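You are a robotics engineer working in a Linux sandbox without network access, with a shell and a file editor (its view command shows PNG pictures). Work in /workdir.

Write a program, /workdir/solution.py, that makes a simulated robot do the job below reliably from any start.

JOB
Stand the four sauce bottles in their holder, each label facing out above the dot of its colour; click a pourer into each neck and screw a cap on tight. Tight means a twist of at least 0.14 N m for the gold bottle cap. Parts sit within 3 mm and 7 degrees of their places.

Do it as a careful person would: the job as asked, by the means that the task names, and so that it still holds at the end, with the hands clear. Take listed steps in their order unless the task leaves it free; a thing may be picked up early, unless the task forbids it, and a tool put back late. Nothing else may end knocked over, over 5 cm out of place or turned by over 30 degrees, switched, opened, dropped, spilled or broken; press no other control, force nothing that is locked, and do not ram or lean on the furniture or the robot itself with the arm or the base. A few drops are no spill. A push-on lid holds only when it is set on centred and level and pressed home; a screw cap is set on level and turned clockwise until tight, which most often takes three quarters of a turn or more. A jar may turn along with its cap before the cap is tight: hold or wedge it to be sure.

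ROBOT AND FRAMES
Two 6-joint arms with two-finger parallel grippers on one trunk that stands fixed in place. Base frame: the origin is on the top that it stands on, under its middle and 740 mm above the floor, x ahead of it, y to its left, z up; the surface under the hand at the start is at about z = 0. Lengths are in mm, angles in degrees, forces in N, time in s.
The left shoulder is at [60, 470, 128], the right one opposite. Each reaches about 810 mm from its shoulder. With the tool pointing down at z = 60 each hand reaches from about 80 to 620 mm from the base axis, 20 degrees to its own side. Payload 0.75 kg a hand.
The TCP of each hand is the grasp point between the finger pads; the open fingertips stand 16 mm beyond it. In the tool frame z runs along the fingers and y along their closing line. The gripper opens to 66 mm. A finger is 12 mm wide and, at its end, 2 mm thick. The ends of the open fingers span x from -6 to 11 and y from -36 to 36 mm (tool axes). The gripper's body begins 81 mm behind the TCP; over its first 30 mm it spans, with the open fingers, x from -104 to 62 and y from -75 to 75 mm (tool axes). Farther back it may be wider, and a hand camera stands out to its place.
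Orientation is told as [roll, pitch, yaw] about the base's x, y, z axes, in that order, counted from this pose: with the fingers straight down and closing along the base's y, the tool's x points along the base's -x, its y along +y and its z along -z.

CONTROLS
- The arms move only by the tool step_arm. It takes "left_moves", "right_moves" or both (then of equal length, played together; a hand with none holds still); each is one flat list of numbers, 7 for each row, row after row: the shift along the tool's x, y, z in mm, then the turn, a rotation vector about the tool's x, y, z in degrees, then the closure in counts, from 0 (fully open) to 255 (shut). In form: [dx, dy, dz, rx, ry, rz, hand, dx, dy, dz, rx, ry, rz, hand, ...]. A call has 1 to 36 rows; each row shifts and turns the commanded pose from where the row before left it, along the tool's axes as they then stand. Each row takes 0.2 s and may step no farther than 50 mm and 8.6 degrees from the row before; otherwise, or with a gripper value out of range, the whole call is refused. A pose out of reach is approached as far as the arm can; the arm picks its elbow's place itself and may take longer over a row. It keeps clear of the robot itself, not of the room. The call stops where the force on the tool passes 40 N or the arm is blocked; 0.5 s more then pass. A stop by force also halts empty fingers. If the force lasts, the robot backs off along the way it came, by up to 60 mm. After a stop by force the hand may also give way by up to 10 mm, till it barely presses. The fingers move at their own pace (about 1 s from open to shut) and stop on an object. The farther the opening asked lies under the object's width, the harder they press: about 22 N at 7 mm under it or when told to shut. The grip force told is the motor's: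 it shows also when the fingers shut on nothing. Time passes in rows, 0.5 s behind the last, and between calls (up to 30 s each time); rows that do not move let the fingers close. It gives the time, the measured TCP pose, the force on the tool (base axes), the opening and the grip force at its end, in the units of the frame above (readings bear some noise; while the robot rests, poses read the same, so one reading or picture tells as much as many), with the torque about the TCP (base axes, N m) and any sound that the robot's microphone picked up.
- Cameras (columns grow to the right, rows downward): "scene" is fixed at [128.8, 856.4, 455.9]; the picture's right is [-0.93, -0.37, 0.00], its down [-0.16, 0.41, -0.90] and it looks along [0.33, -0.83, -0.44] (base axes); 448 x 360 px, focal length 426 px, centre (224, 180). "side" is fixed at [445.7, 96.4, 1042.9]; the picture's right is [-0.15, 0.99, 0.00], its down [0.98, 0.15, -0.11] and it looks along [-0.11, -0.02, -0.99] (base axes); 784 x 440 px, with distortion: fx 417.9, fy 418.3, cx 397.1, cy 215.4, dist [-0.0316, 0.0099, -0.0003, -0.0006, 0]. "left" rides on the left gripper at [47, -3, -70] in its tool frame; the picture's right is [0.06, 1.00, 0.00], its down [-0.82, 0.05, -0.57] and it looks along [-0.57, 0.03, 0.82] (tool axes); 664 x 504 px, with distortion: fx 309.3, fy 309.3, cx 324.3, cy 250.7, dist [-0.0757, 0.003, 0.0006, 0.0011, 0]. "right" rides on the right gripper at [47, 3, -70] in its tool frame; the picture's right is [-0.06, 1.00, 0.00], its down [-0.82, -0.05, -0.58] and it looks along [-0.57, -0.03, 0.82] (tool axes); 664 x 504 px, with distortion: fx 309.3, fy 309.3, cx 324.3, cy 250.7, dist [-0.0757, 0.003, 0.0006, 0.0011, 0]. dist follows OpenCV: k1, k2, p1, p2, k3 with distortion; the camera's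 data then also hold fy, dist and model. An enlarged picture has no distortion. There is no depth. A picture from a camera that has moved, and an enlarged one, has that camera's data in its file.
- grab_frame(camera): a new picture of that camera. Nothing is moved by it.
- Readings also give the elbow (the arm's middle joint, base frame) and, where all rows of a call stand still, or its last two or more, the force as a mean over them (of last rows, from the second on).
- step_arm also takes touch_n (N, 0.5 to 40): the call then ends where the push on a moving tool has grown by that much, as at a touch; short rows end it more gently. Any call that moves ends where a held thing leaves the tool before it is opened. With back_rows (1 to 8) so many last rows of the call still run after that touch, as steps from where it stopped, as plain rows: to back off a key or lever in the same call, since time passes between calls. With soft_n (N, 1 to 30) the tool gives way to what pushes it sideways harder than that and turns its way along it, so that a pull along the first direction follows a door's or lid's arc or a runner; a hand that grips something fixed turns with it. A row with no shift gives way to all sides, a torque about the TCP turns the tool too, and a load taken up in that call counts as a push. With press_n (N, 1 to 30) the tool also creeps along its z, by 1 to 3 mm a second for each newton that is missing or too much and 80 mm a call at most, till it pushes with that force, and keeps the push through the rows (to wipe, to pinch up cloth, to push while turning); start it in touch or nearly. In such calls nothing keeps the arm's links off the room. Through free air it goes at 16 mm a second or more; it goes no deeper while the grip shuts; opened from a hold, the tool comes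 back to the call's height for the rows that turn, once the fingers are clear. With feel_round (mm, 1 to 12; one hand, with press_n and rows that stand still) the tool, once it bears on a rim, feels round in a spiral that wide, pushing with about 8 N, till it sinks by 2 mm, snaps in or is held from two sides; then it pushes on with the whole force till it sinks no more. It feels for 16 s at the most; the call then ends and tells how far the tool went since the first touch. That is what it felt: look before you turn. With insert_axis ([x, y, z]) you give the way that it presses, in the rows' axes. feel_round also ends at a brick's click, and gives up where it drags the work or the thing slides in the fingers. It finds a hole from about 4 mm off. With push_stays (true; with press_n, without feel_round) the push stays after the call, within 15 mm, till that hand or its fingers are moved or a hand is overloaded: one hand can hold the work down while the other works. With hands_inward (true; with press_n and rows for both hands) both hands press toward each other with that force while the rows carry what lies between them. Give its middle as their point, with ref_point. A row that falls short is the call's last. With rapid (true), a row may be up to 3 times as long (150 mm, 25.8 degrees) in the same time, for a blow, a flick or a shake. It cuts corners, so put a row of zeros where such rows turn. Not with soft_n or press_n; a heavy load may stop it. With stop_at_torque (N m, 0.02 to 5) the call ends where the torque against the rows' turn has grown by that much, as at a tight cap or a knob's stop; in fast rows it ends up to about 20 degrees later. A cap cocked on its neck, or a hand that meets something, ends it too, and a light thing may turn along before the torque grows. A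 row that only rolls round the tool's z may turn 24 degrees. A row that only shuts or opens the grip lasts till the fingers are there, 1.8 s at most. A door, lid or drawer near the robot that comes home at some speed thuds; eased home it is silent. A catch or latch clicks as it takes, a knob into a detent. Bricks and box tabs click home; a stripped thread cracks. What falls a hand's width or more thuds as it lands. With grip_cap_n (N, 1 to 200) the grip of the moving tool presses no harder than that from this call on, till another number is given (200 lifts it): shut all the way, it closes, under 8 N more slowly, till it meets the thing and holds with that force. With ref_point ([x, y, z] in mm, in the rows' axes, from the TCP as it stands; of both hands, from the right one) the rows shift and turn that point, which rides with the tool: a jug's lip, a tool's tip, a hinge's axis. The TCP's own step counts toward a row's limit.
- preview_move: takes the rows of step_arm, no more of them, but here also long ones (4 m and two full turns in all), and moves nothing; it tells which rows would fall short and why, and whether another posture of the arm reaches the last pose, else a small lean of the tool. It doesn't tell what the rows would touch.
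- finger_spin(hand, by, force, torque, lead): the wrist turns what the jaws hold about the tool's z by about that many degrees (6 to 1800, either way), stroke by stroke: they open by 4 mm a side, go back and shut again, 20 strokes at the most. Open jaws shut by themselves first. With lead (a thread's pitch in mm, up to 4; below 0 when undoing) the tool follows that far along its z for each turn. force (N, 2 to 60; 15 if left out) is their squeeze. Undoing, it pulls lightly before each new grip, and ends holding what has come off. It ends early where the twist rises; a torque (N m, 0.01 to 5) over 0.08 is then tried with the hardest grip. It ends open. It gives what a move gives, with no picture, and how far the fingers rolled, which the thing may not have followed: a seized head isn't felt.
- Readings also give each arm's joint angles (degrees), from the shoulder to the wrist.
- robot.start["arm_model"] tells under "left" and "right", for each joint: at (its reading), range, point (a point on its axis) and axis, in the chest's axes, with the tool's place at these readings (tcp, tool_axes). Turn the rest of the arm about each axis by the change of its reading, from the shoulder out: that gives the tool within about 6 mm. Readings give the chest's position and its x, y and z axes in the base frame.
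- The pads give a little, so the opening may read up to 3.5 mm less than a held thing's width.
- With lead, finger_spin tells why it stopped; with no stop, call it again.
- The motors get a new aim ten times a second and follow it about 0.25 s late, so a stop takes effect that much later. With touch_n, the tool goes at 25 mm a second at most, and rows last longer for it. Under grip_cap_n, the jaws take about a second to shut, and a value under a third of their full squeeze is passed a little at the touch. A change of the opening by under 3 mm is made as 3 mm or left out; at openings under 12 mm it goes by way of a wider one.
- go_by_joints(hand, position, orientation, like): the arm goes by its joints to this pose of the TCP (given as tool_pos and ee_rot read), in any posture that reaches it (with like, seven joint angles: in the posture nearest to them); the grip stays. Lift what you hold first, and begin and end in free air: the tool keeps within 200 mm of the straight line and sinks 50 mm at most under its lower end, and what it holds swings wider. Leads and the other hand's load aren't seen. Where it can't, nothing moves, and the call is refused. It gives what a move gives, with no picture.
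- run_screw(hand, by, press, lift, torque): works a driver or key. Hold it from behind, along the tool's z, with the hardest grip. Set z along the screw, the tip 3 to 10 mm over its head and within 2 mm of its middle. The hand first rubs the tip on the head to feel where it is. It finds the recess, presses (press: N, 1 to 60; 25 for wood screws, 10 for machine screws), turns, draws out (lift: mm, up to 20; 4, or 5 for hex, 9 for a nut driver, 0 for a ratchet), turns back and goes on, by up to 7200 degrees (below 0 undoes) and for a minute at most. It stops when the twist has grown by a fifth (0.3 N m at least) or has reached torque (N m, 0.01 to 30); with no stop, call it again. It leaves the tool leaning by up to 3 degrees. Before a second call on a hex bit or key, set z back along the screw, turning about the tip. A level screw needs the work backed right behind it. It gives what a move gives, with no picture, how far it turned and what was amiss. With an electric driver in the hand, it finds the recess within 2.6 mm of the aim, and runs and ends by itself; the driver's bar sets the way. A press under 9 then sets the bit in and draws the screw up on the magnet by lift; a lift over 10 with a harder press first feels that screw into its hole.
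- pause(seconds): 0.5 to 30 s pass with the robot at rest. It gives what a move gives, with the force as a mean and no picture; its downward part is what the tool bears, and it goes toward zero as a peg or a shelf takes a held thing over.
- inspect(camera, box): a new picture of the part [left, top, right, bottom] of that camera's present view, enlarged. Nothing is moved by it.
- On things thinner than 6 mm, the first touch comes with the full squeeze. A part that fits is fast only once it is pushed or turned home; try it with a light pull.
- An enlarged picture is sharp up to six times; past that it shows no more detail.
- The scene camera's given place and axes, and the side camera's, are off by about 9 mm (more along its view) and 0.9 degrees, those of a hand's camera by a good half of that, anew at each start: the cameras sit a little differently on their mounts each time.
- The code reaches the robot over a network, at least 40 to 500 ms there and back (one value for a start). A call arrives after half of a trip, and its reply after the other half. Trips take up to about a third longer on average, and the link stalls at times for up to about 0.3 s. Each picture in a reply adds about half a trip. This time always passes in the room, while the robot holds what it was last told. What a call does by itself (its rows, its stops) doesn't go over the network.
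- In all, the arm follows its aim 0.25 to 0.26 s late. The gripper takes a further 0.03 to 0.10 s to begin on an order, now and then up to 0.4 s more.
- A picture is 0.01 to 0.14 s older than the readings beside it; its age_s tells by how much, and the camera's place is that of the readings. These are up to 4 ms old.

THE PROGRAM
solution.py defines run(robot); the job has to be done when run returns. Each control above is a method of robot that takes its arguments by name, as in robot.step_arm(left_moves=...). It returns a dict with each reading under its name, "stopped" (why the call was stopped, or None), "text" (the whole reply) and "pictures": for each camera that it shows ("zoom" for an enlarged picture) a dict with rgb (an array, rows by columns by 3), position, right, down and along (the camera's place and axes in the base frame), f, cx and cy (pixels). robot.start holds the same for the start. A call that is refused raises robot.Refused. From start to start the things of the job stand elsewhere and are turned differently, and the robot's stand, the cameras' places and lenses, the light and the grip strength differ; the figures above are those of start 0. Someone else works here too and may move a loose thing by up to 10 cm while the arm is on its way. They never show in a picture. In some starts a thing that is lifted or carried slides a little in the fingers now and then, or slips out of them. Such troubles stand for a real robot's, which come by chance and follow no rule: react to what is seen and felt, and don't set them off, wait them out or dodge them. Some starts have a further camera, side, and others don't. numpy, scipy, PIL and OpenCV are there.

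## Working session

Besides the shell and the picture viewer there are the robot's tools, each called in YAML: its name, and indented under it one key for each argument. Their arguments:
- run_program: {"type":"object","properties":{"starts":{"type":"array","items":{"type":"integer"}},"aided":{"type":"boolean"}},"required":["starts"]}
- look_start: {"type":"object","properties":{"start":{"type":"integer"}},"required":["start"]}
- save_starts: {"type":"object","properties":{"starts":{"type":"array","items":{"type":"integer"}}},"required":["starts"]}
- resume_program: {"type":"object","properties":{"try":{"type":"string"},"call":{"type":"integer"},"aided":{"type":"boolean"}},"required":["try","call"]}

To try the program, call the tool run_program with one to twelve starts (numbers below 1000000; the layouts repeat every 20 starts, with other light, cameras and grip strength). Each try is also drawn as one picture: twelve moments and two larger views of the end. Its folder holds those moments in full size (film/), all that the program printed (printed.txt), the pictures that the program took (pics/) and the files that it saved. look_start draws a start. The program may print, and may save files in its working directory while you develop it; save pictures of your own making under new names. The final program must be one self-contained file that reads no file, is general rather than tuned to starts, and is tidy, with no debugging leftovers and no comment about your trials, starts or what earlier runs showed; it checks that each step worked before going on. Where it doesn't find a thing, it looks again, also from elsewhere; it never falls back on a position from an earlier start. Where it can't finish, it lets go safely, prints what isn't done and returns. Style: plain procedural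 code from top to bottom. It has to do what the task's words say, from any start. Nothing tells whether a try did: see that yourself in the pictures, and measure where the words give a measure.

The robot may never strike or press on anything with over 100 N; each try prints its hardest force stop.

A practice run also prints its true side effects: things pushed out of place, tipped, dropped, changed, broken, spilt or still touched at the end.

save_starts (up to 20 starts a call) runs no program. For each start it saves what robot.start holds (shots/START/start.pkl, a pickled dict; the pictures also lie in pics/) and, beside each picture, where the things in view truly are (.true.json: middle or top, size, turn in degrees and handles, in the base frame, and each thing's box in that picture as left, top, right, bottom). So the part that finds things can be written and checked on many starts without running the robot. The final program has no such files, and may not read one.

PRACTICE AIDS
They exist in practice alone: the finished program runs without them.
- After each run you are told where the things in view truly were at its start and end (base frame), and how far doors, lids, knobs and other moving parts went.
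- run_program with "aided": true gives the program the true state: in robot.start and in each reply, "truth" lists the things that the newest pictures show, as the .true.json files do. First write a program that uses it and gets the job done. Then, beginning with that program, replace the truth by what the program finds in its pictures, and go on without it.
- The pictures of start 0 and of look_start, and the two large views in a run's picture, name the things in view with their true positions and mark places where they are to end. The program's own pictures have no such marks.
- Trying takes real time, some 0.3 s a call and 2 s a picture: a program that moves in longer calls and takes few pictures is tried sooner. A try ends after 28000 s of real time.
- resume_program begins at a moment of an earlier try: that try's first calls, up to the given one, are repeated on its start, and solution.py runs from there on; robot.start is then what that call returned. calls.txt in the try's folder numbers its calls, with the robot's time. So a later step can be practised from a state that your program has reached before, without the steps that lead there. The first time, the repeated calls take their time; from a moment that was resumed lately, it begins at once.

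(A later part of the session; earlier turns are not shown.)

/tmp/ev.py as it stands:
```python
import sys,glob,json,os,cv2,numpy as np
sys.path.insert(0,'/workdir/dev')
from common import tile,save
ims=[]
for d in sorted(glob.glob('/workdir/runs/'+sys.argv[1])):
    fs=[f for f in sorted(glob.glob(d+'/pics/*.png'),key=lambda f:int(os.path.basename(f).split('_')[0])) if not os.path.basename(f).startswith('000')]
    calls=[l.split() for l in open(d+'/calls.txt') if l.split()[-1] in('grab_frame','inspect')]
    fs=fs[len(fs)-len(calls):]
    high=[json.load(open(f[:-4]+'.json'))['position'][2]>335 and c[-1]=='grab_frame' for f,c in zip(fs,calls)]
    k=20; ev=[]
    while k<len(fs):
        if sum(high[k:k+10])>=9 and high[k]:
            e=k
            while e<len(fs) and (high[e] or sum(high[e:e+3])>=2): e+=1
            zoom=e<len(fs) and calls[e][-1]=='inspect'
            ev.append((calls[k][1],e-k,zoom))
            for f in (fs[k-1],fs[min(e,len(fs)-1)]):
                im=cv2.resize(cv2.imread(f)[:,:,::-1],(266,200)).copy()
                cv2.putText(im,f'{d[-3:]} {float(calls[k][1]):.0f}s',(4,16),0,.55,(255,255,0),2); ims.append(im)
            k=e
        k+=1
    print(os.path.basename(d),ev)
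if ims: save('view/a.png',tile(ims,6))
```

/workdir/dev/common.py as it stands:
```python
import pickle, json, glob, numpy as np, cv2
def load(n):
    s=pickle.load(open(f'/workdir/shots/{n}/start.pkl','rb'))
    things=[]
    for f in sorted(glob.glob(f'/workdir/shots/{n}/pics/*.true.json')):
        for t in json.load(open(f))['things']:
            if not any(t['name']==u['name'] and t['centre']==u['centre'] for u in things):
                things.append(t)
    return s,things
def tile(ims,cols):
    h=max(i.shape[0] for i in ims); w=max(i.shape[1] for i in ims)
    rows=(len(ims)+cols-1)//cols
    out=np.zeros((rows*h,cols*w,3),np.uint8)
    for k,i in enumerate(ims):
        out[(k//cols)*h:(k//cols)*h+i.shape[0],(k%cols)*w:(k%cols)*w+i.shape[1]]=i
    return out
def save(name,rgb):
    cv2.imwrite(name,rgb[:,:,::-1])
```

View /workdir/view/a.png

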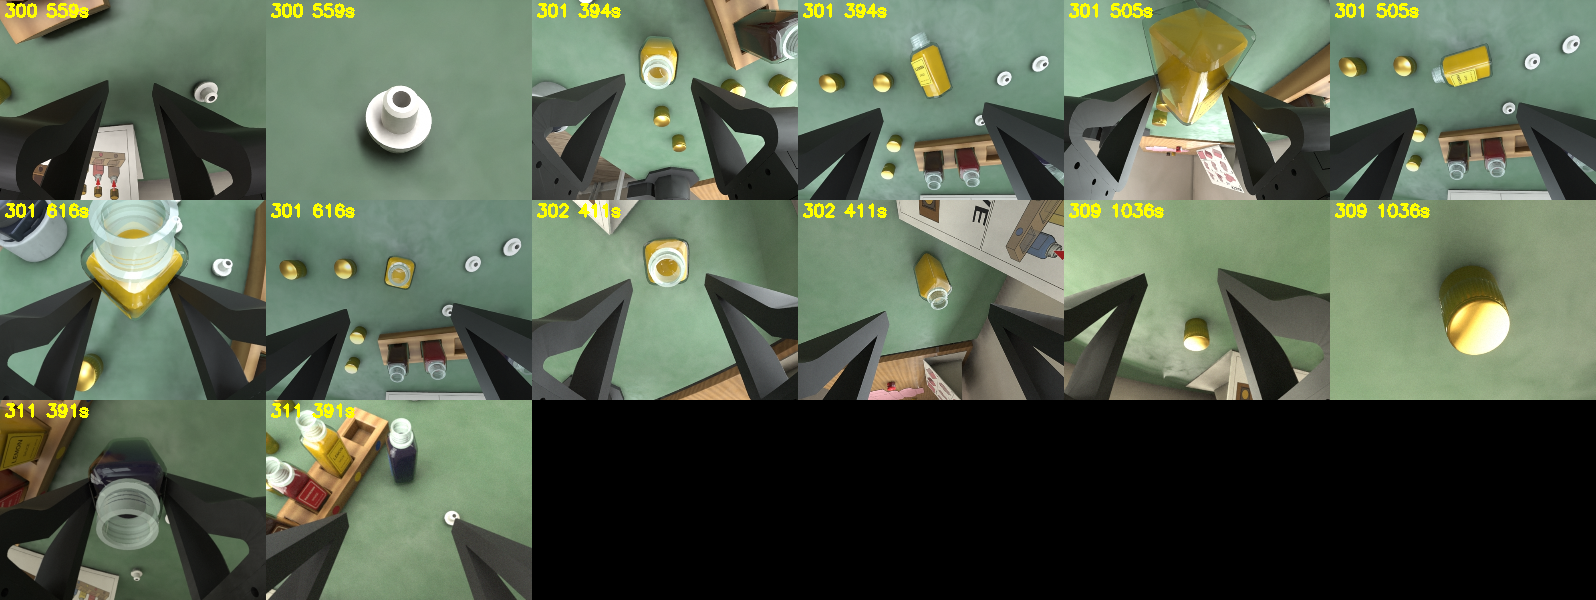

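run_program:
  starts: [312,313,314,315,316,317,318,319,320,321,322,335]

```text
start 312: the program ran to its end; ended at 1409 s after 555 calls; force stops 0; side effects: none; picture: runs/044_start312/film.png
truly, at the start (base frame, mm): oak bottle holder middle [387.0, -10.0, 16.0], turned 96.0 degrees; chocolate sauce bottle middle [265.0, -245.0, 52.0], turned -6.0 degrees; raspberry sauce bottle middle [219.0, 188.0, 52.0], turned -63.0 degrees; lemon sauce bottle middle [312.0, -415.0, 52.0], turned 126.0 degrees; blueberry sauce bottle middle [352.0, 352.0, 52.0], turned -122.0 degrees; white pourer middle [270.0, -28.0, 12.0], turned -160.0 degrees; white pourer middle [216.0, 114.0, 12.0], turned 178.0 degrees; white pourer middle [523.0, 231.0, 12.0], turned -127.0 degrees; white pourer middle [366.0, 202.0, 12.0], turned 30.0 degrees; gold bottle cap middle [110.0, -61.0, 16.0], turned 46.0 degrees; gold bottle cap middle [261.0, -151.0, 16.0], turned 31.0 degrees; gold bottle cap middle [335.0, -304.0, 16.0], turned -150.0 degrees; gold bottle cap middle [177.0, -147.0, 16.0], turned 11.0 degrees; bottling leaflet middle [593.0, -105.0, 133.0], turned -92.0 degrees
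truly, at the end (base frame, mm): oak bottle holder middle [355.0, -6.0, 16.0], turned 92.0 degrees; chocolate sauce bottle middle [359.0, -117.0, 62.0], turned 91.0 degrees; raspberry sauce bottle middle [357.0, -43.0, 62.0], turned 91.0 degrees; lemon sauce bottle middle [353.0, 31.0, 62.0], turned 90.0 degrees; blueberry sauce bottle middle [351.0, 105.0, 62.0], turned 90.0 degrees; white pourer middle [359.0, -117.0, 117.0], turned -163.0 degrees; white pourer middle [353.0, 31.0, 117.0], turned 12.0 degrees; white pourer middle [351.0, 105.0, 117.0], turned -162.0 degrees; gold bottle cap middle [353.0, 31.0, 116.0], turned 150.0 degrees; gold bottle cap middle [351.0, 105.0, 116.0], turned -147.0 degrees; gold bottle cap middle [359.0, -117.0, 116.0], turned 28.0 degrees; gold bottle cap middle [357.0, -43.0, 116.0], turned 150.0 degrees
Done: four bottles stand in the holder, with pourers clicked in and caps tight.

start 313: the program ran to its end; ended at 1239 s after 532 calls; force stops 0; side effects: none; picture: runs/044_start313/film.png
truly, at the start (base frame, mm): oak bottle holder middle [273.0, 7.0, 16.0], turned 19.0 degrees; chocolate sauce bottle middle [542.0, -233.0, 52.0], turned 23.0 degrees; raspberry sauce bottle middle [425.0, 401.0, 52.0], turned 46.0 degrees; lemon sauce bottle middle [302.0, -131.0, 52.0], turned -92.0 degrees; blueberry sauce bottle middle [337.0, 219.0, 52.0], turned 26.0 degrees; white pourer middle [471.0, 204.0, 12.0], turned -178.0 degrees; white pourer middle [359.0, 339.0, 12.0], turned 67.0 degrees; white pourer middle [186.0, 404.0, 12.0], turned -9.0 degrees; white pourer middle [496.0, 480.0, 12.0], turned 79.0 degrees; gold bottle cap middle [455.0, -295.0, 16.0], turned 48.0 degrees; gold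 bottle cap middle [305.0, -213.0, 16.0], turned -49.0 degrees; gold bottle cap middle [389.0, -275.0, 16.0], turned 130.0 degrees; gold bottle cap middle [493.0, -161.0, 16.0], turned 11.0 degrees; bottling leaflet middle [618.0, 153.0, 133.0], turned -90.0 degrees
truly, at the end (base frame, mm): oak bottle holder middle [282.0, -1.0, 16.0], turned 32.0 degrees; chocolate sauce bottle middle [188.0, -60.0, 62.0], turned 30.0 degrees; raspberry sauce bottle middle [250.0, -21.0, 62.0], turned 30.0 degrees; lemon sauce bottle middle [313.0, 19.0, 62.0], turned 30.0 degrees; blueberry sauce bottle middle [376.0, 58.0, 62.0], turned 30.0 degrees; white pourer middle [376.0, 58.0, 117.0], turned -13.0 degrees; white pourer middle [250.0, -21.0, 117.0], turned -173.0 degrees; white pourer middle [188.0, -60.0, 117.0], turned -99.0 degrees; white pourer middle [313.0, 19.0, 117.0], turned 173.0 degrees; gold bottle cap middle [376.0, 58.0, 116.0], turned 108.0 degrees; gold bottle cap middle [188.0, -60.0, 116.0], turned 131.0 degrees; gold bottle cap middle [250.0, -21.0, 116.0], turned -23.0 degrees; gold bottle cap middle [313.0, 19.0, 116.0], turned 60.0 degrees
Done: four bottles stand in the holder, with pourers clicked in and caps tight.

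start 314: the program ran to its end; ended at 1272 s after 543 calls; force stops 0; side effects: none; picture: runs/044_start314/film.png
truly, at the start (base frame, mm): oak bottle holder middle [230.0, 187.0, 16.0], turned 3.0 degrees; chocolate sauce bottle middle [298.0, 35.0, 52.0], turned 6.0 degrees; raspberry sauce bottle middle [150.0, 320.0, 52.0], turned -72.0 degrees; lemon sauce bottle middle [365.0, -39.0, 52.0], turned -35.0 degrees; blueberry sauce bottle middle [483.0, 417.0, 52.0], turned 152.0 degrees; white pourer middle [311.0, 398.0, 12.0], turned 176.0 degrees; white pourer middle [410.0, 418.0, 12.0], turned 81.0 degrees; white pourer middle [236.0, 315.0, 12.0], turned -72.0 degrees; white pourer middle [362.0, 399.0, 12.0], turned 81.0 degrees; gold bottle cap middle [206.0, -69.0, 16.0], turned -66.0 degrees; gold bottle cap middle [178.0, -269.0, 16.0], turned 8.0 degrees; gold bottle cap middle [381.0, -133.0, 16.0], turned 125.0 degrees; gold bottle cap middle [316.0, -333.0, 16.0], turned 0.0 degrees; bottling leaflet middle [555.0, 67.0, 133.0], turned -89.0 degrees
truly, at the end (base frame, mm): oak bottle holder middle [246.0, 192.0, 16.0], turned 0.0 degrees; chocolate sauce bottle middle [135.0, 193.0, 62.0], turned -2.0 degrees; raspberry sauce bottle middle [209.0, 192.0, 62.0], turned -1.0 degrees; lemon sauce bottle middle [283.0, 192.0, 62.0], turned 0.0 degrees; blueberry sauce bottle middle [357.0, 191.0, 62.0], turned -2.0 degrees; white pourer middle [135.0, 193.0, 117.0], turned -72.0 degrees; white pourer middle [357.0, 191.0, 117.0], turned -140.0 degrees; white pourer middle [209.0, 192.0, 117.0], turned -10.0 degrees; white pourer middle [283.0, 192.0, 117.0], turned -164.0 degrees; gold bottle cap middle [135.0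, 193.0, 116.0], turned 105.0 degrees; gold bottle cap middle [283.0, 192.0, 116.0], turned -144.0 degrees; gold bottle cap middle [209.0, 192.0, 116.0], turned -58.0 degrees; gold bottle cap middle [357.0, 191.0, 116.0], turned -117.0 degrees
Done: four bottles stand in the holder, with pourers clicked in and caps tight.

start 315: the program ran to its end; ended at 1175 s after 564 calls; force stops 0; side effects: none; picture: runs/044_start315/film.png
truly, at the start (base frame, mm): oak bottle holder middle [427.0, -33.0, 16.0], turned -87.0 degrees; chocolate sauce bottle middle [181.0, -164.0, 52.0], turned 91.0 degrees; raspberry sauce bottle middle [353.0, 313.0, 52.0], turned -74.0 degrees; lemon sauce bottle middle [220.0, 0.0, 52.0], turned 51.0 degrees; blueberry sauce bottle middle [282.0, 170.0, 52.0], turned 42.0 degrees; white pourer middle [590.0, 399.0, 12.0], turned -83.0 degrees; white pourer middle [455.0, 275.0, 12.0], turned 167.0 degrees; white pourer middle [296.0, 63.0, 12.0], turned 115.0 degrees; white pourer middle [540.0, 278.0, 12.0], turned 90.0 degrees; gold bottle cap middle [507.0, -4.0, 16.0], turned 97.0 degrees; gold bottle cap middle [517.0, -314.0, 16.0], turned 10.0 degrees; gold bottle cap middle [280.0, -323.0, 16.0], turned -119.0 degrees; gold bottle cap middle [335.0, -188.0, 16.0], turned 166.0 degrees; bottling leaflet middle [645.0, 12.0, 133.0], turned -91.0 degrees
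truly, at the end (base frame, mm): oak bottle holder middle [406.0, -18.0, 16.0], turned -82.0 degrees; chocolate sauce bottle middle [390.0, 92.0, 62.0], turned -83.0 degrees; raspberry sauce bottle middle [401.0, 19.0, 62.0], turned -84.0 degrees; lemon sauce bottle middle [411.0, -55.0, 62.0], turned -84.0 degrees; blueberry sauce bottle middle [420.0, -128.0, 62.0], turned -83.0 degrees; white pourer middle [401.0, 19.0, 117.0], turned 27.0 degrees; white pourer middle [390.0, 92.0, 117.0], turned -55.0 degrees; white pourer middle [411.0, -55.0, 117.0], turned 101.0 degrees; white pourer middle [420.0, -128.0, 117.0], turned 24.0 degrees; gold bottle cap middle [390.0, 92.0, 116.0], turned -4.0 degrees; gold bottle cap middle [420.0, -128.0, 116.0], turned -162.0 degrees; gold bottle cap middle [411.0, -55.0, 116.0], turned 61.0 degrees; gold bottle cap middle [401.0, 19.0, 116.0], turned -134.0 degrees
Done: four bottles stand in the holder, with pourers clicked in and caps tight.

start 316: the program ran to its end; ended at 1229 s after 544 calls; force stops 0; side effects: none; picture: runs/044_start316/film.png
truly, at the start (base frame, mm): oak bottle holder middle [222.0, -17.0, 16.0], turned -4.0 degrees; chocolate sauce bottle middle [441.0, -401.0, 52.0], turned -54.0 degrees; raspberry sauce bottle middle [259.0, 97.0, 52.0], turned -77.0 degrees; lemon sauce bottle middle [168.0, -303.0, 52.0], turned 66.0 degrees; blueberry sauce bottle middle [97.0, 257.0, 52.0], turned 26.0 degrees; white pourer middle [228.0, 170.0, 12.0], turned -41.0 degrees; white pourer middle [375.0, 255.0, 12.0], turned 107.0 degrees; white pourer middle [300.0, 250.0, 12.0], turned 162.0 degrees; white pourer middle [132.0, 126.0, 12.0], turned -75.0 degrees; gold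 bottle cap middle [316.0, -295.0, 16.0], turned -141.0 degrees; gold bottle cap middle [211.0, -207.0, 16.0], turned 93.0 degrees; gold bottle cap middle [353.0, -382.0, 16.0], turned 31.0 degrees; gold bottle cap middle [126.0, -171.0, 16.0], turned -134.0 degrees
truly, at the end (base frame, mm): oak bottle holder middle [235.0, -8.0, 16.0], turned -12.0 degrees; chocolate sauce bottle middle [127.0, 15.0, 62.0], turned -12.0 degrees; raspberry sauce bottle middle [199.0, 0.0, 62.0], turned -13.0 degrees; lemon sauce bottle middle [272.0, -16.0, 62.0], turned -12.0 degrees; blueberry sauce bottle middle [344.0, -30.0, 62.0], turned -13.0 degrees; white pourer middle [344.0, -30.0, 117.0], turned -33.0 degrees; white pourer middle [199.0, 0.0, 117.0], turned -78.0 degrees; white pourer middle [127.0, 15.0, 117.0], turned -43.0 degrees; white pourer middle [272.0, -16.0, 117.0], turned -12.0 degrees; gold bottle cap middle [272.0, -16.0, 116.0], turned 73.0 degrees; gold bottle cap middle [344.0, -30.0, 116.0], turned -94.0 degrees; gold bottle cap middle [199.0, 0.0, 116.0], turned -94.0 degrees; gold bottle cap middle [127.0, 15.0, 116.0], turned 51.0 degrees
Done: four bottles stand in the holder, with pourers clicked in and caps tight.

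start 317: the program ran to its end; ended at 1554 s after 626 calls; force stops 0; side effects: none; picture: runs/044_start317/film.png
truly, at the start (base frame, mm): oak bottle holder middle [389.0, 32.0, 16.0], turned 146.0 degrees; chocolate sauce bottle middle [576.0, -173.0, 52.0], turned -112.0 degrees; raspberry sauce bottle middle [438.0, 367.0, 52.0], turned -59.0 degrees; lemon sauce bottle middle [383.0, -149.0, 52.0], turned -20.0 degrees; blueberry sauce bottle middle [525.0, 420.0, 52.0], turned 109.0 degrees; white pourer middle [212.0, 368.0, 12.0], turned -2.0 degrees; white pourer middle [250.0, 187.0, 12.0], turned 69.0 degrees; white pourer middle [438.0, 188.0, 12.0], turned 11.0 degrees; white pourer middle [266.0, 314.0, 12.0], turned -148.0 degrees; gold bottle cap middle [481.0, -132.0, 16.0], turned -155.0 degrees; gold bottle cap middle [523.0, -263.0, 16.0], turned -70.0 degrees; gold bottle cap middle [469.0, -206.0, 16.0], turned -98.0 degrees; gold bottle cap middle [161.0, -70.0, 16.0], turned -161.0 degrees; bottling leaflet middle [658.0, 118.0, 133.0], turned -91.0 degrees
truly, at the end (base frame, mm): oak bottle holder middle [378.0, 21.0, 16.0], turned 139.0 degrees; chocolate sauce bottle middle [461.0, -52.0, 62.0], turned 137.0 degrees; raspberry sauce bottle middle [406.0, -3.0, 62.0], turned 137.0 degrees; lemon sauce bottle middle [349.0, 45.0, 62.0], turned 139.0 degrees; blueberry sauce bottle middle [293.0, 93.0, 62.0], turned 138.0 degrees; white pourer middle [349.0, 45.0, 117.0], turned 135.0 degrees; white pourer middle [461.0, -52.0, 117.0], turned -11.0 degrees; white pourer middle [406.0, -3.0, 117.0], turned -69.0 degrees; white pourer middle [293.0, 93.0, 117.0], turned -13.0 degrees; gold bottle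 cap middle [293.0, 93.0, 116.0], turned 24.0 degrees; gold bottle cap middle [406.0, -3.0, 116.0], turned 118.0 degrees; gold bottle cap middle [461.0, -52.0, 116.0], turned 66.0 degrees; gold bottle cap middle [349.0, 45.0, 116.0], turned 2.0 degrees
Done: four bottles stand in the holder, with pourers clicked in and caps tight.

start 318: the program ran to its end; ended at 1151 s after 573 calls; force stops 0; side effects: none; picture: runs/044_start318/film.png
truly, at the start (base frame, mm): oak bottle holder middle [361.0, 199.0, 16.0], turned -84.0 degrees; chocolate sauce bottle middle [353.0, -279.0, 52.0], turned -123.0 degrees; raspberry sauce bottle middle [480.0, 151.0, 52.0], turned -83.0 degrees; lemon sauce bottle middle [481.0, -273.0, 52.0], turned -114.0 degrees; blueberry sauce bottle middle [470.0, 338.0, 52.0], turned 28.0 degrees; white pourer middle [259.0, 166.0, 12.0], turned -166.0 degrees; white pourer middle [85.0, 181.0, 12.0], turned -41.0 degrees; white pourer middle [273.0, 393.0, 12.0], turned 122.0 degrees; white pourer middle [448.0, 252.0, 12.0], turned 46.0 degrees; gold bottle cap middle [411.0, -35.0, 16.0], turned -55.0 degrees; gold bottle cap middle [406.0, -122.0, 16.0], turned 146.0 degrees; gold bottle cap middle [468.0, 63.0, 16.0], turned 38.0 degrees; gold bottle cap middle [173.0, 19.0, 16.0], turned -35.0 degrees; bottling leaflet middle [656.0, 21.0, 133.0], turned -90.0 degrees
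truly, at the end (base frame, mm): oak bottle holder middle [361.0, 199.0, 16.0], turned -84.0 degrees; chocolate sauce bottle middle [350.0, 310.0, 62.0], turned -86.0 degrees; raspberry sauce bottle middle [357.0, 236.0, 62.0], turned -86.0 degrees; lemon sauce bottle middle [364.0, 162.0, 62.0], turned -86.0 degrees; blueberry sauce bottle middle [372.0, 88.0, 62.0], turned -85.0 degrees; white pourer middle [357.0, 236.0, 117.0], turned 91.0 degrees; white pourer middle [372.0, 88.0, 117.0], turned 70.0 degrees; white pourer middle [350.0, 310.0, 117.0], turned -98.0 degrees; white pourer middle [364.0, 162.0, 117.0], turned -170.0 degrees; gold bottle cap middle [364.0, 162.0, 116.0], turned 150.0 degrees; gold bottle cap middle [372.0, 88.0, 116.0], turned -11.0 degrees; gold bottle cap middle [350.0, 310.0, 116.0], turned -146.0 degrees; gold bottle cap middle [357.0, 236.0, 116.0], turned -153.0 degrees
Done: four bottles stand in the holder, with pourers clicked in and caps tight.

start 319: the program ran to its end; ended at 1211 s after 536 calls; force stops 0; side effects: none; picture: runs/044_start319/film.png
truly, at the start (base frame, mm): oak bottle holder middle [375.0, 170.0, 16.0], turned 92.0 degrees; chocolate sauce bottle middle [313.0, -83.0, 52.0], turned 72.0 degrees; raspberry sauce bottle middle [484.0, 469.0, 52.0], turned -94.0 degrees; lemon sauce bottle middle [478.0, 108.0, 52.0], turned 95.0 degrees; blueberry sauce bottle middle [352.0, 420.0, 52.0], turned -108.0 degrees; white pourer middle [214.0, 300.0, 12.0], turned -158.0 degrees; white pourer middle [234.0, 424.0, 12.0], turned -36.0 degrees; white pourer middle [262.0, 136.0, 12.0], turned -63.0 degrees; white pourer middle [263.0, 530.0, 12.0], turned 102.0 degrees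; gold bottle cap middle [228.0, -24.0, 16.0], turned 44.0 degrees; gold bottle cap middle [334.0, -204.0, 16.0], turned -49.0 degrees; gold bottle cap middle [537.0, -136.0, 16.0], turned 77.0 degrees; gold bottle cap middle [467.0, -125.0, 16.0], turned 44.0 degrees; bottling leaflet middle [640.0, 139.0, 133.0], turned -94.0 degrees
truly, at the end (base frame, mm): oak bottle holder middle [375.0, 170.0, 16.0], turned 92.0 degrees; chocolate sauce bottle middle [380.0, 59.0, 62.0], turned 92.0 degrees; raspberry sauce bottle middle [377.0, 133.0, 62.0], turned 89.0 degrees; lemon sauce bottle middle [374.0, 207.0, 62.0], turned 90.0 degrees; blueberry sauce bottle middle [370.0, 280.0, 62.0], turned 91.0 degrees; white pourer middle [374.0, 207.0, 117.0], turned 13.0 degrees; white pourer middle [380.0, 59.0, 117.0], turned 93.0 degrees; white pourer middle [370.0, 280.0, 117.0], turned -158.0 degrees; white pourer middle [377.0, 133.0, 117.0], turned -162.0 degrees; gold bottle cap middle [380.0, 59.0, 116.0], turned -132.0 degrees; gold bottle cap middle [374.0, 207.0, 116.0], turned -169.0 degrees; gold bottle cap middle [370.0, 280.0, 116.0], turned -79.0 degrees; gold bottle cap middle [377.0, 133.0, 116.0], turned -89.0 degrees
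Done: four bottles stand in the holder, with pourers clicked in and caps tight.

start 320: the program ran to its end; ended at 1299 s after 615 calls; force stops 0; side effects: none; picture: runs/044_start320/film.png
truly, at the start (base frame, mm): oak bottle holder middle [279.0, 168.0, 16.0], turned 5.0 degrees; chocolate sauce bottle middle [382.0, 41.0, 52.0], turned -35.0 degrees; raspberry sauce bottle middle [415.0, 331.0, 52.0], turned 150.0 degrees; lemon sauce bottle middle [423.0, -207.0, 52.0], turned -32.0 degrees; blueberry sauce bottle middle [668.0, 256.0, 52.0], turned -114.0 degrees; white pourer middle [203.0, 404.0, 12.0], turned -167.0 degrees; white pourer middle [548.0, 384.0, 12.0], turned 173.0 degrees; white pourer middle [486.0, 223.0, 12.0], turned 14.0 degrees; white pourer middle [332.0, 301.0, 12.0], turned -139.0 degrees; gold bottle cap middle [474.0, 54.0, 16.0], turned 38.0 degrees; gold bottle cap middle [381.0, -50.0, 16.0], turned 118.0 degrees; gold bottle cap middle [279.0, -246.0, 16.0], turned -43.0 degrees; gold bottle cap middle [311.0, -61.0, 16.0], turned -65.0 degrees; bottling leaflet middle [650.0, -4.0, 133.0], turned -93.0 degrees
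truly, at the end (base frame, mm): oak bottle holder middle [279.0, 167.0, 16.0], turned 5.0 degrees; chocolate sauce bottle middle [169.0, 157.0, 62.0], turned 3.0 degrees; raspberry sauce bottle middle [242.0, 164.0, 62.0], turned 3.0 degrees; lemon sauce bottle middle [316.0, 170.0, 62.0], turned 2.0 degrees; blueberry sauce bottle middle [390.0, 177.0, 62.0], turned 4.0 degrees; white pourer middle [242.0, 164.0, 117.0], turned -38.0 degrees; white pourer middle [316.0, 170.0, 117.0], turned -62.0 degrees; white pourer middle [390.0, 177.0, 117.0], turned 145.0 degrees; white pourer middle [169.0, 157.0, 117.0], turned -24.0 degrees; gold bottle cap middle [169.0, 157.0, 116.0], turned -127.0 degrees; gold bottle cap middle [316.0, 170.0, 116.0], turned -77.0 degrees; gold bottle cap middle [390.0, 177.0, 116.0], turned 178.0 degrees; gold bottle cap middle [242.0, 164.0, 116.0], turned 109.0 degrees
Done: four bottles stand in the holder, with pourers clicked in and caps tight.

start 321: the program ran to its end; ended at 1255 s after 569 calls; force stops 0; side effects: none; picture: runs/044_start321/film.png
truly, at the start (base frame, mm): oak bottle holder middle [424.0, 87.0, 16.0], turned 119.0 degrees; chocolate sauce bottle middle [202.0, 48.0, 52.0], turned -87.0 degrees; raspberry sauce bottle middle [300.0, 453.0, 52.0], turned 93.0 degrees; lemon sauce bottle middle [390.0, -310.0, 52.0], turned 21.0 degrees; blueberry sauce bottle middle [419.0, 349.0, 52.0], turned 111.0 degrees; white pourer middle [285.0, 70.0, 12.0], turned -4.0 degrees; white pourer middle [199.0, 103.0, 12.0], turned -73.0 degrees; white pourer middle [176.0, 161.0, 12.0], turned -136.0 degrees; white pourer middle [272.0, 391.0, 12.0], turned -173.0 degrees; gold bottle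 cap middle [191.0, -130.0, 16.0], turned -29.0 degrees; gold bottle cap middle [337.0, -133.0, 16.0], turned 164.0 degrees; gold bottle cap middle [430.0, -167.0, 16.0], turned 126.0 degrees; gold bottle cap middle [186.0, -234.0, 16.0], turned -17.0 degrees; bottling leaflet middle [645.0, 121.0, 133.0], turned -90.0 degrees
truly, at the end (base frame, mm): oak bottle holder middle [408.0, 78.0, 16.0], turned 110.0 degrees; chocolate sauce bottle middle [446.0, -26.0, 62.0], turned 109.0 degrees; raspberry sauce bottle middle [420.0, 43.0, 62.0], turned 108.0 degrees; lemon sauce bottle middle [394.0, 113.0, 62.0], turned 110.0 degrees; blueberry sauce bottle middle [369.0, 182.0, 62.0], turned 108.0 degrees; white pourer middle [446.0, -26.0, 117.0], turned 105.0 degrees; white pourer middle [369.0, 182.0, 117.0], turned 132.0 degrees; white pourer middle [394.0, 113.0, 117.0], turned 65.0 degrees; white pourer middle [420.0, 43.0, 117.0], turned -19.0 degrees; gold bottle cap middle [420.0, 43.0, 116.0], turned -180.0 degrees; gold bottle cap middle [394.0, 113.0, 116.0], turned 4.0 degrees; gold bottle cap middle [369.0, 182.0, 116.0], turned -29.0 degrees; gold bottle cap middle [446.0, -26.0, 116.0], turned 131.0 degrees
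Done: four bottles stand in the holder, with pourers clicked in and caps tight.

start 322: the program ran to its end; ended at 1301 s after 591 calls; force stops 0; side effects: none; picture: runs/044_start322/film.png
truly, at the start (base frame, mm): oak bottle holder middle [171.0, 112.0, 16.0], turned -1.0 degrees; chocolate sauce bottle middle [187.0, -353.0, 52.0], turned -65.0 degrees; raspberry sauce bottle middle [510.0, 341.0, 52.0], turned -9.0 degrees; lemon sauce bottle middle [547.0, -321.0, 52.0], turned 50.0 degrees; blueberry sauce bottle middle [463.0, 201.0, 52.0], turned 132.0 degrees; white pourer middle [457.0, 4.0, 12.0], turned -152.0 degrees; white pourer middle [220.0, 237.0, 12.0], turned -147.0 degrees; white pourer middle [322.0, -93.0, 12.0], turned -121.0 degrees; white pourer middle [383.0, 307.0, 12.0], turned 101.0 degrees; gold bottle cap middle [289.0, -4.0, 16.0], turned 139.0 degrees; gold bottle cap middle [301.0, -266.0, 16.0], turned 0.0 degrees; gold bottle cap middle [373.0, -32.0, 16.0], turned 26.0 degrees; gold bottle cap middle [164.0, -44.0, 16.0], turned -152.0 degrees; bottling leaflet middle [608.0, -38.0, 133.0], turned -91.0 degrees
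truly, at the end (base frame, mm): oak bottle holder middle [182.0, 120.0, 16.0], turned -13.0 degrees; chocolate sauce bottle middle [75.0, 146.0, 62.0], turned -13.0 degrees; raspberry sauce bottle middle [147.0, 129.0, 62.0], turned -15.0 degrees; lemon sauce bottle middle [219.0, 112.0, 62.0], turned -13.0 degrees; blueberry sauce bottle middle [290.0, 94.0, 62.0], turned -15.0 degrees; white pourer middle [219.0, 112.0, 117.0], turned -70.0 degrees; white pourer middle [147.0, 129.0, 117.0], turned 111.0 degrees; white pourer middle [290.0, 94.0, 117.0], turned -124.0 degrees; white pourer middle [75.0, 146.0, 117.0], turned -108.0 degrees; gold bottle cap middle [75.0, 146.0, 116.0], turned 168.0 degrees; gold bottle cap middle [290.0, 94.0, 116.0], turned 175.0 degrees; gold bottle cap middle [219.0, 112.0, 116.0], turned -146.0 degrees; gold bottle cap middle [147.0, 129.0, 116.0], turned -113.0 degrees
Done: four bottles stand in the holder, with pourers clicked in and caps tight.

start 335: the program ran to its end; ended at 1199 s after 560 calls; force stops 0; side effects: none; picture: runs/044_start335/film.png
truly, at the start (base frame, mm): oak bottle holder middle [427.0, -33.0, 16.0], turned -87.0 degrees; chocolate sauce bottle middle [182.0, -164.0, 52.0], turned 91.0 degrees; raspberry sauce bottle middle [353.0, 314.0, 52.0], turned -74.0 degrees; lemon sauce bottle middle [220.0, 0.0, 52.0], turned 51.0 degrees; blueberry sauce bottle middle [282.0, 171.0, 52.0], turned 42.0 degrees; white pourer middle [590.0, 399.0, 12.0], turned -83.0 degrees; white pourer middle [455.0, 275.0, 12.0], turned 167.0 degrees; white pourer middle [296.0, 63.0, 12.0], turned 115.0 degrees; white pourer middle [539.0, 279.0, 12.0], turned 90.0 degrees; gold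 bottle cap middle [507.0, -4.0, 16.0], turned 97.0 degrees; gold bottle cap middle [517.0, -314.0, 16.0], turned 10.0 degrees; gold bottle cap middle [280.0, -323.0, 16.0], turned -119.0 degrees; gold bottle cap middle [335.0, -188.0, 16.0], turned 166.0 degrees; bottling leaflet middle [645.0, 12.0, 133.0], turned -91.0 degrees
truly, at the end (base frame, mm): oak bottle holder middle [409.0, -19.0, 16.0], turned -83.0 degrees; chocolate sauce bottle middle [395.0, 91.0, 62.0], turned -83.0 degrees; raspberry sauce bottle middle [404.0, 18.0, 62.0], turned -83.0 degrees; lemon sauce bottle middle [413.0, -56.0, 62.0], turned -84.0 degrees; blueberry sauce bottle middle [421.0, -129.0, 62.0], turned -85.0 degrees; white pourer middle [404.0, 18.0, 117.0], turned 24.0 degrees; white pourer middle [395.0, 91.0, 117.0], turned -54.0 degrees; white pourer middle [413.0, -56.0, 117.0], turned -170.0 degrees; white pourer middle [421.0, -129.0, 117.0], turned 97.0 degrees; gold bottle cap middle [395.0, 91.0, 116.0], turned 4.0 degrees; gold bottle cap middle [421.0, -129.0, 116.0], turned -164.0 degrees; gold bottle cap middle [413.0, -56.0, 116.0], turned 57.0 degrees; gold bottle cap middle [404.0, 18.0, 116.0], turned -126.0 degrees
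Done: four bottles stand in the holder, with pourers clicked in and caps tight.
```

```bash
cd /workdir && md5sum solution.py dev/plain_043.py runs/044_start335/solution.py && python3 /tmp/ev.py '044*' && python3 - <<'E'
import sys,glob,json,os,cv2,numpy as np
sys.path.insert(0,'/workdir/dev')
from common import tile,save
# the side look after the fourth bottle: the last enlarged picture before the pourers, one for each try
ims=[]
for d in sorted(glob.glob('/workdir/runs/044*')):
    fs=[f for f in sorted(glob.glob(d+'/pics/*.png'),key=lambda f:int(os.path.basename(f).split('_')[0])) if not os.path.basename(f).startswith('000')]
    calls=[l.split() for l in open(d+'/calls.txt') if l.split()[-1] in('grab_frame','inspect')]
    fs=fs[len(fs)-len(calls):]
    z=[k for k,c in enumerate(calls) if c[-1]=='inspect' and calls[k-1][-1]=='grab_frame' and (k+1==len(calls) or calls[k+1][-1]=='grab_frame')]
    im=cv2.resize(cv2.imread(fs[z[-1]])[:,:,::-1],(372,282)).copy(); cv2.putText(im,d[-3:],(4,18),0,.6,(255,255,0),2); ims.append(im)
save('view/b.png',tile(ims,4))
E
```

```text
9909444175a7884663d6925c6e6b6689  solution.py
9909444175a7884663d6925c6e6b6689  dev/plain_043.py
9909444175a7884663d6925c6e6b6689  runs/044_start335/solution.py
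044_start312 [('523.5', 12, True)]
044_start313 []
044_start314 []
044_start315 []
044_start316 []
044_start317 [('1095.8', 12, True)]
044_start318 [('369.8', 12, True)]
044_start319 [('726.5', 12, True)]
044_start320 [('268.1', 12, True), ('682.6', 12, True)]
044_start321 []
044_start322 []
044_start335 []
```

View /workdir/view/a.png

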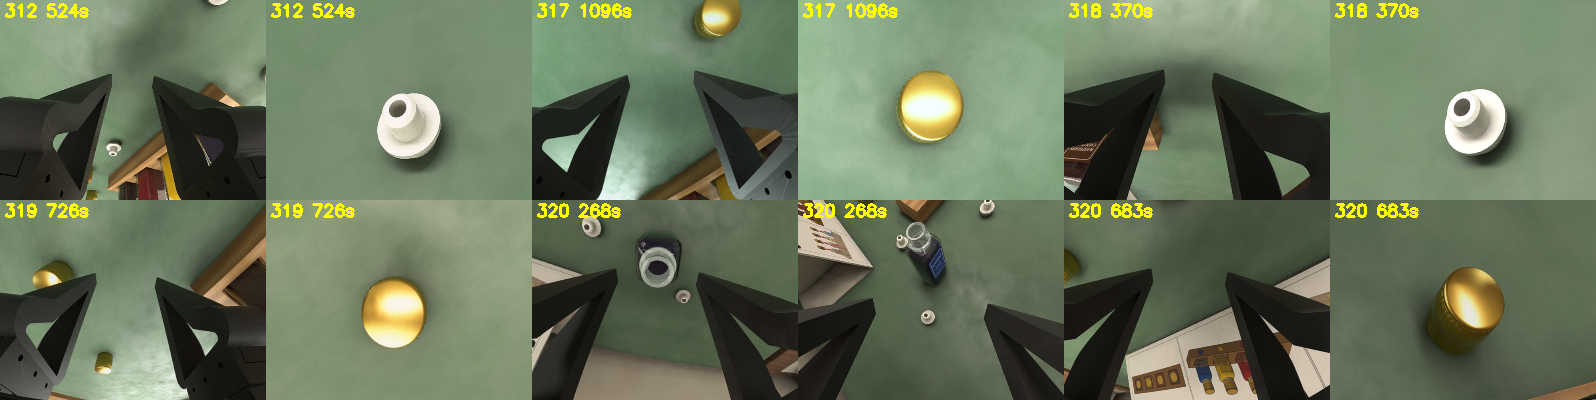

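View /workdir/view/b.png

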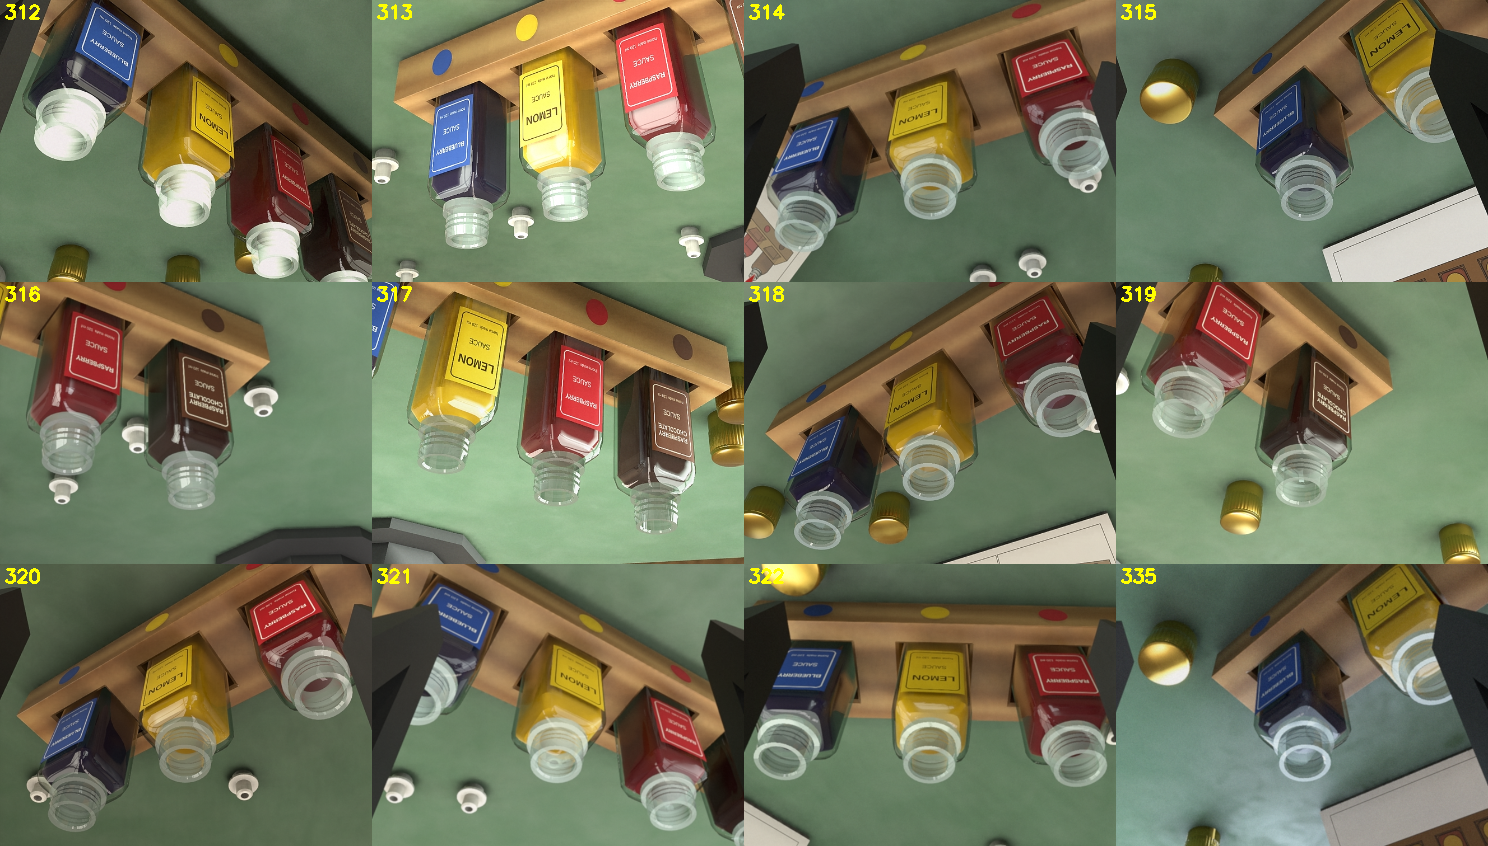

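```bash
cd /workdir && md5sum solution.py dev/plain_043.py && python3 -m py_compile solution.py && wc -l solution.py
```

```text
9909444175a7884663d6925c6e6b6689  solution.py
9909444175a7884663d6925c6e6b6689  dev/plain_043.py
2123 solution.py
```

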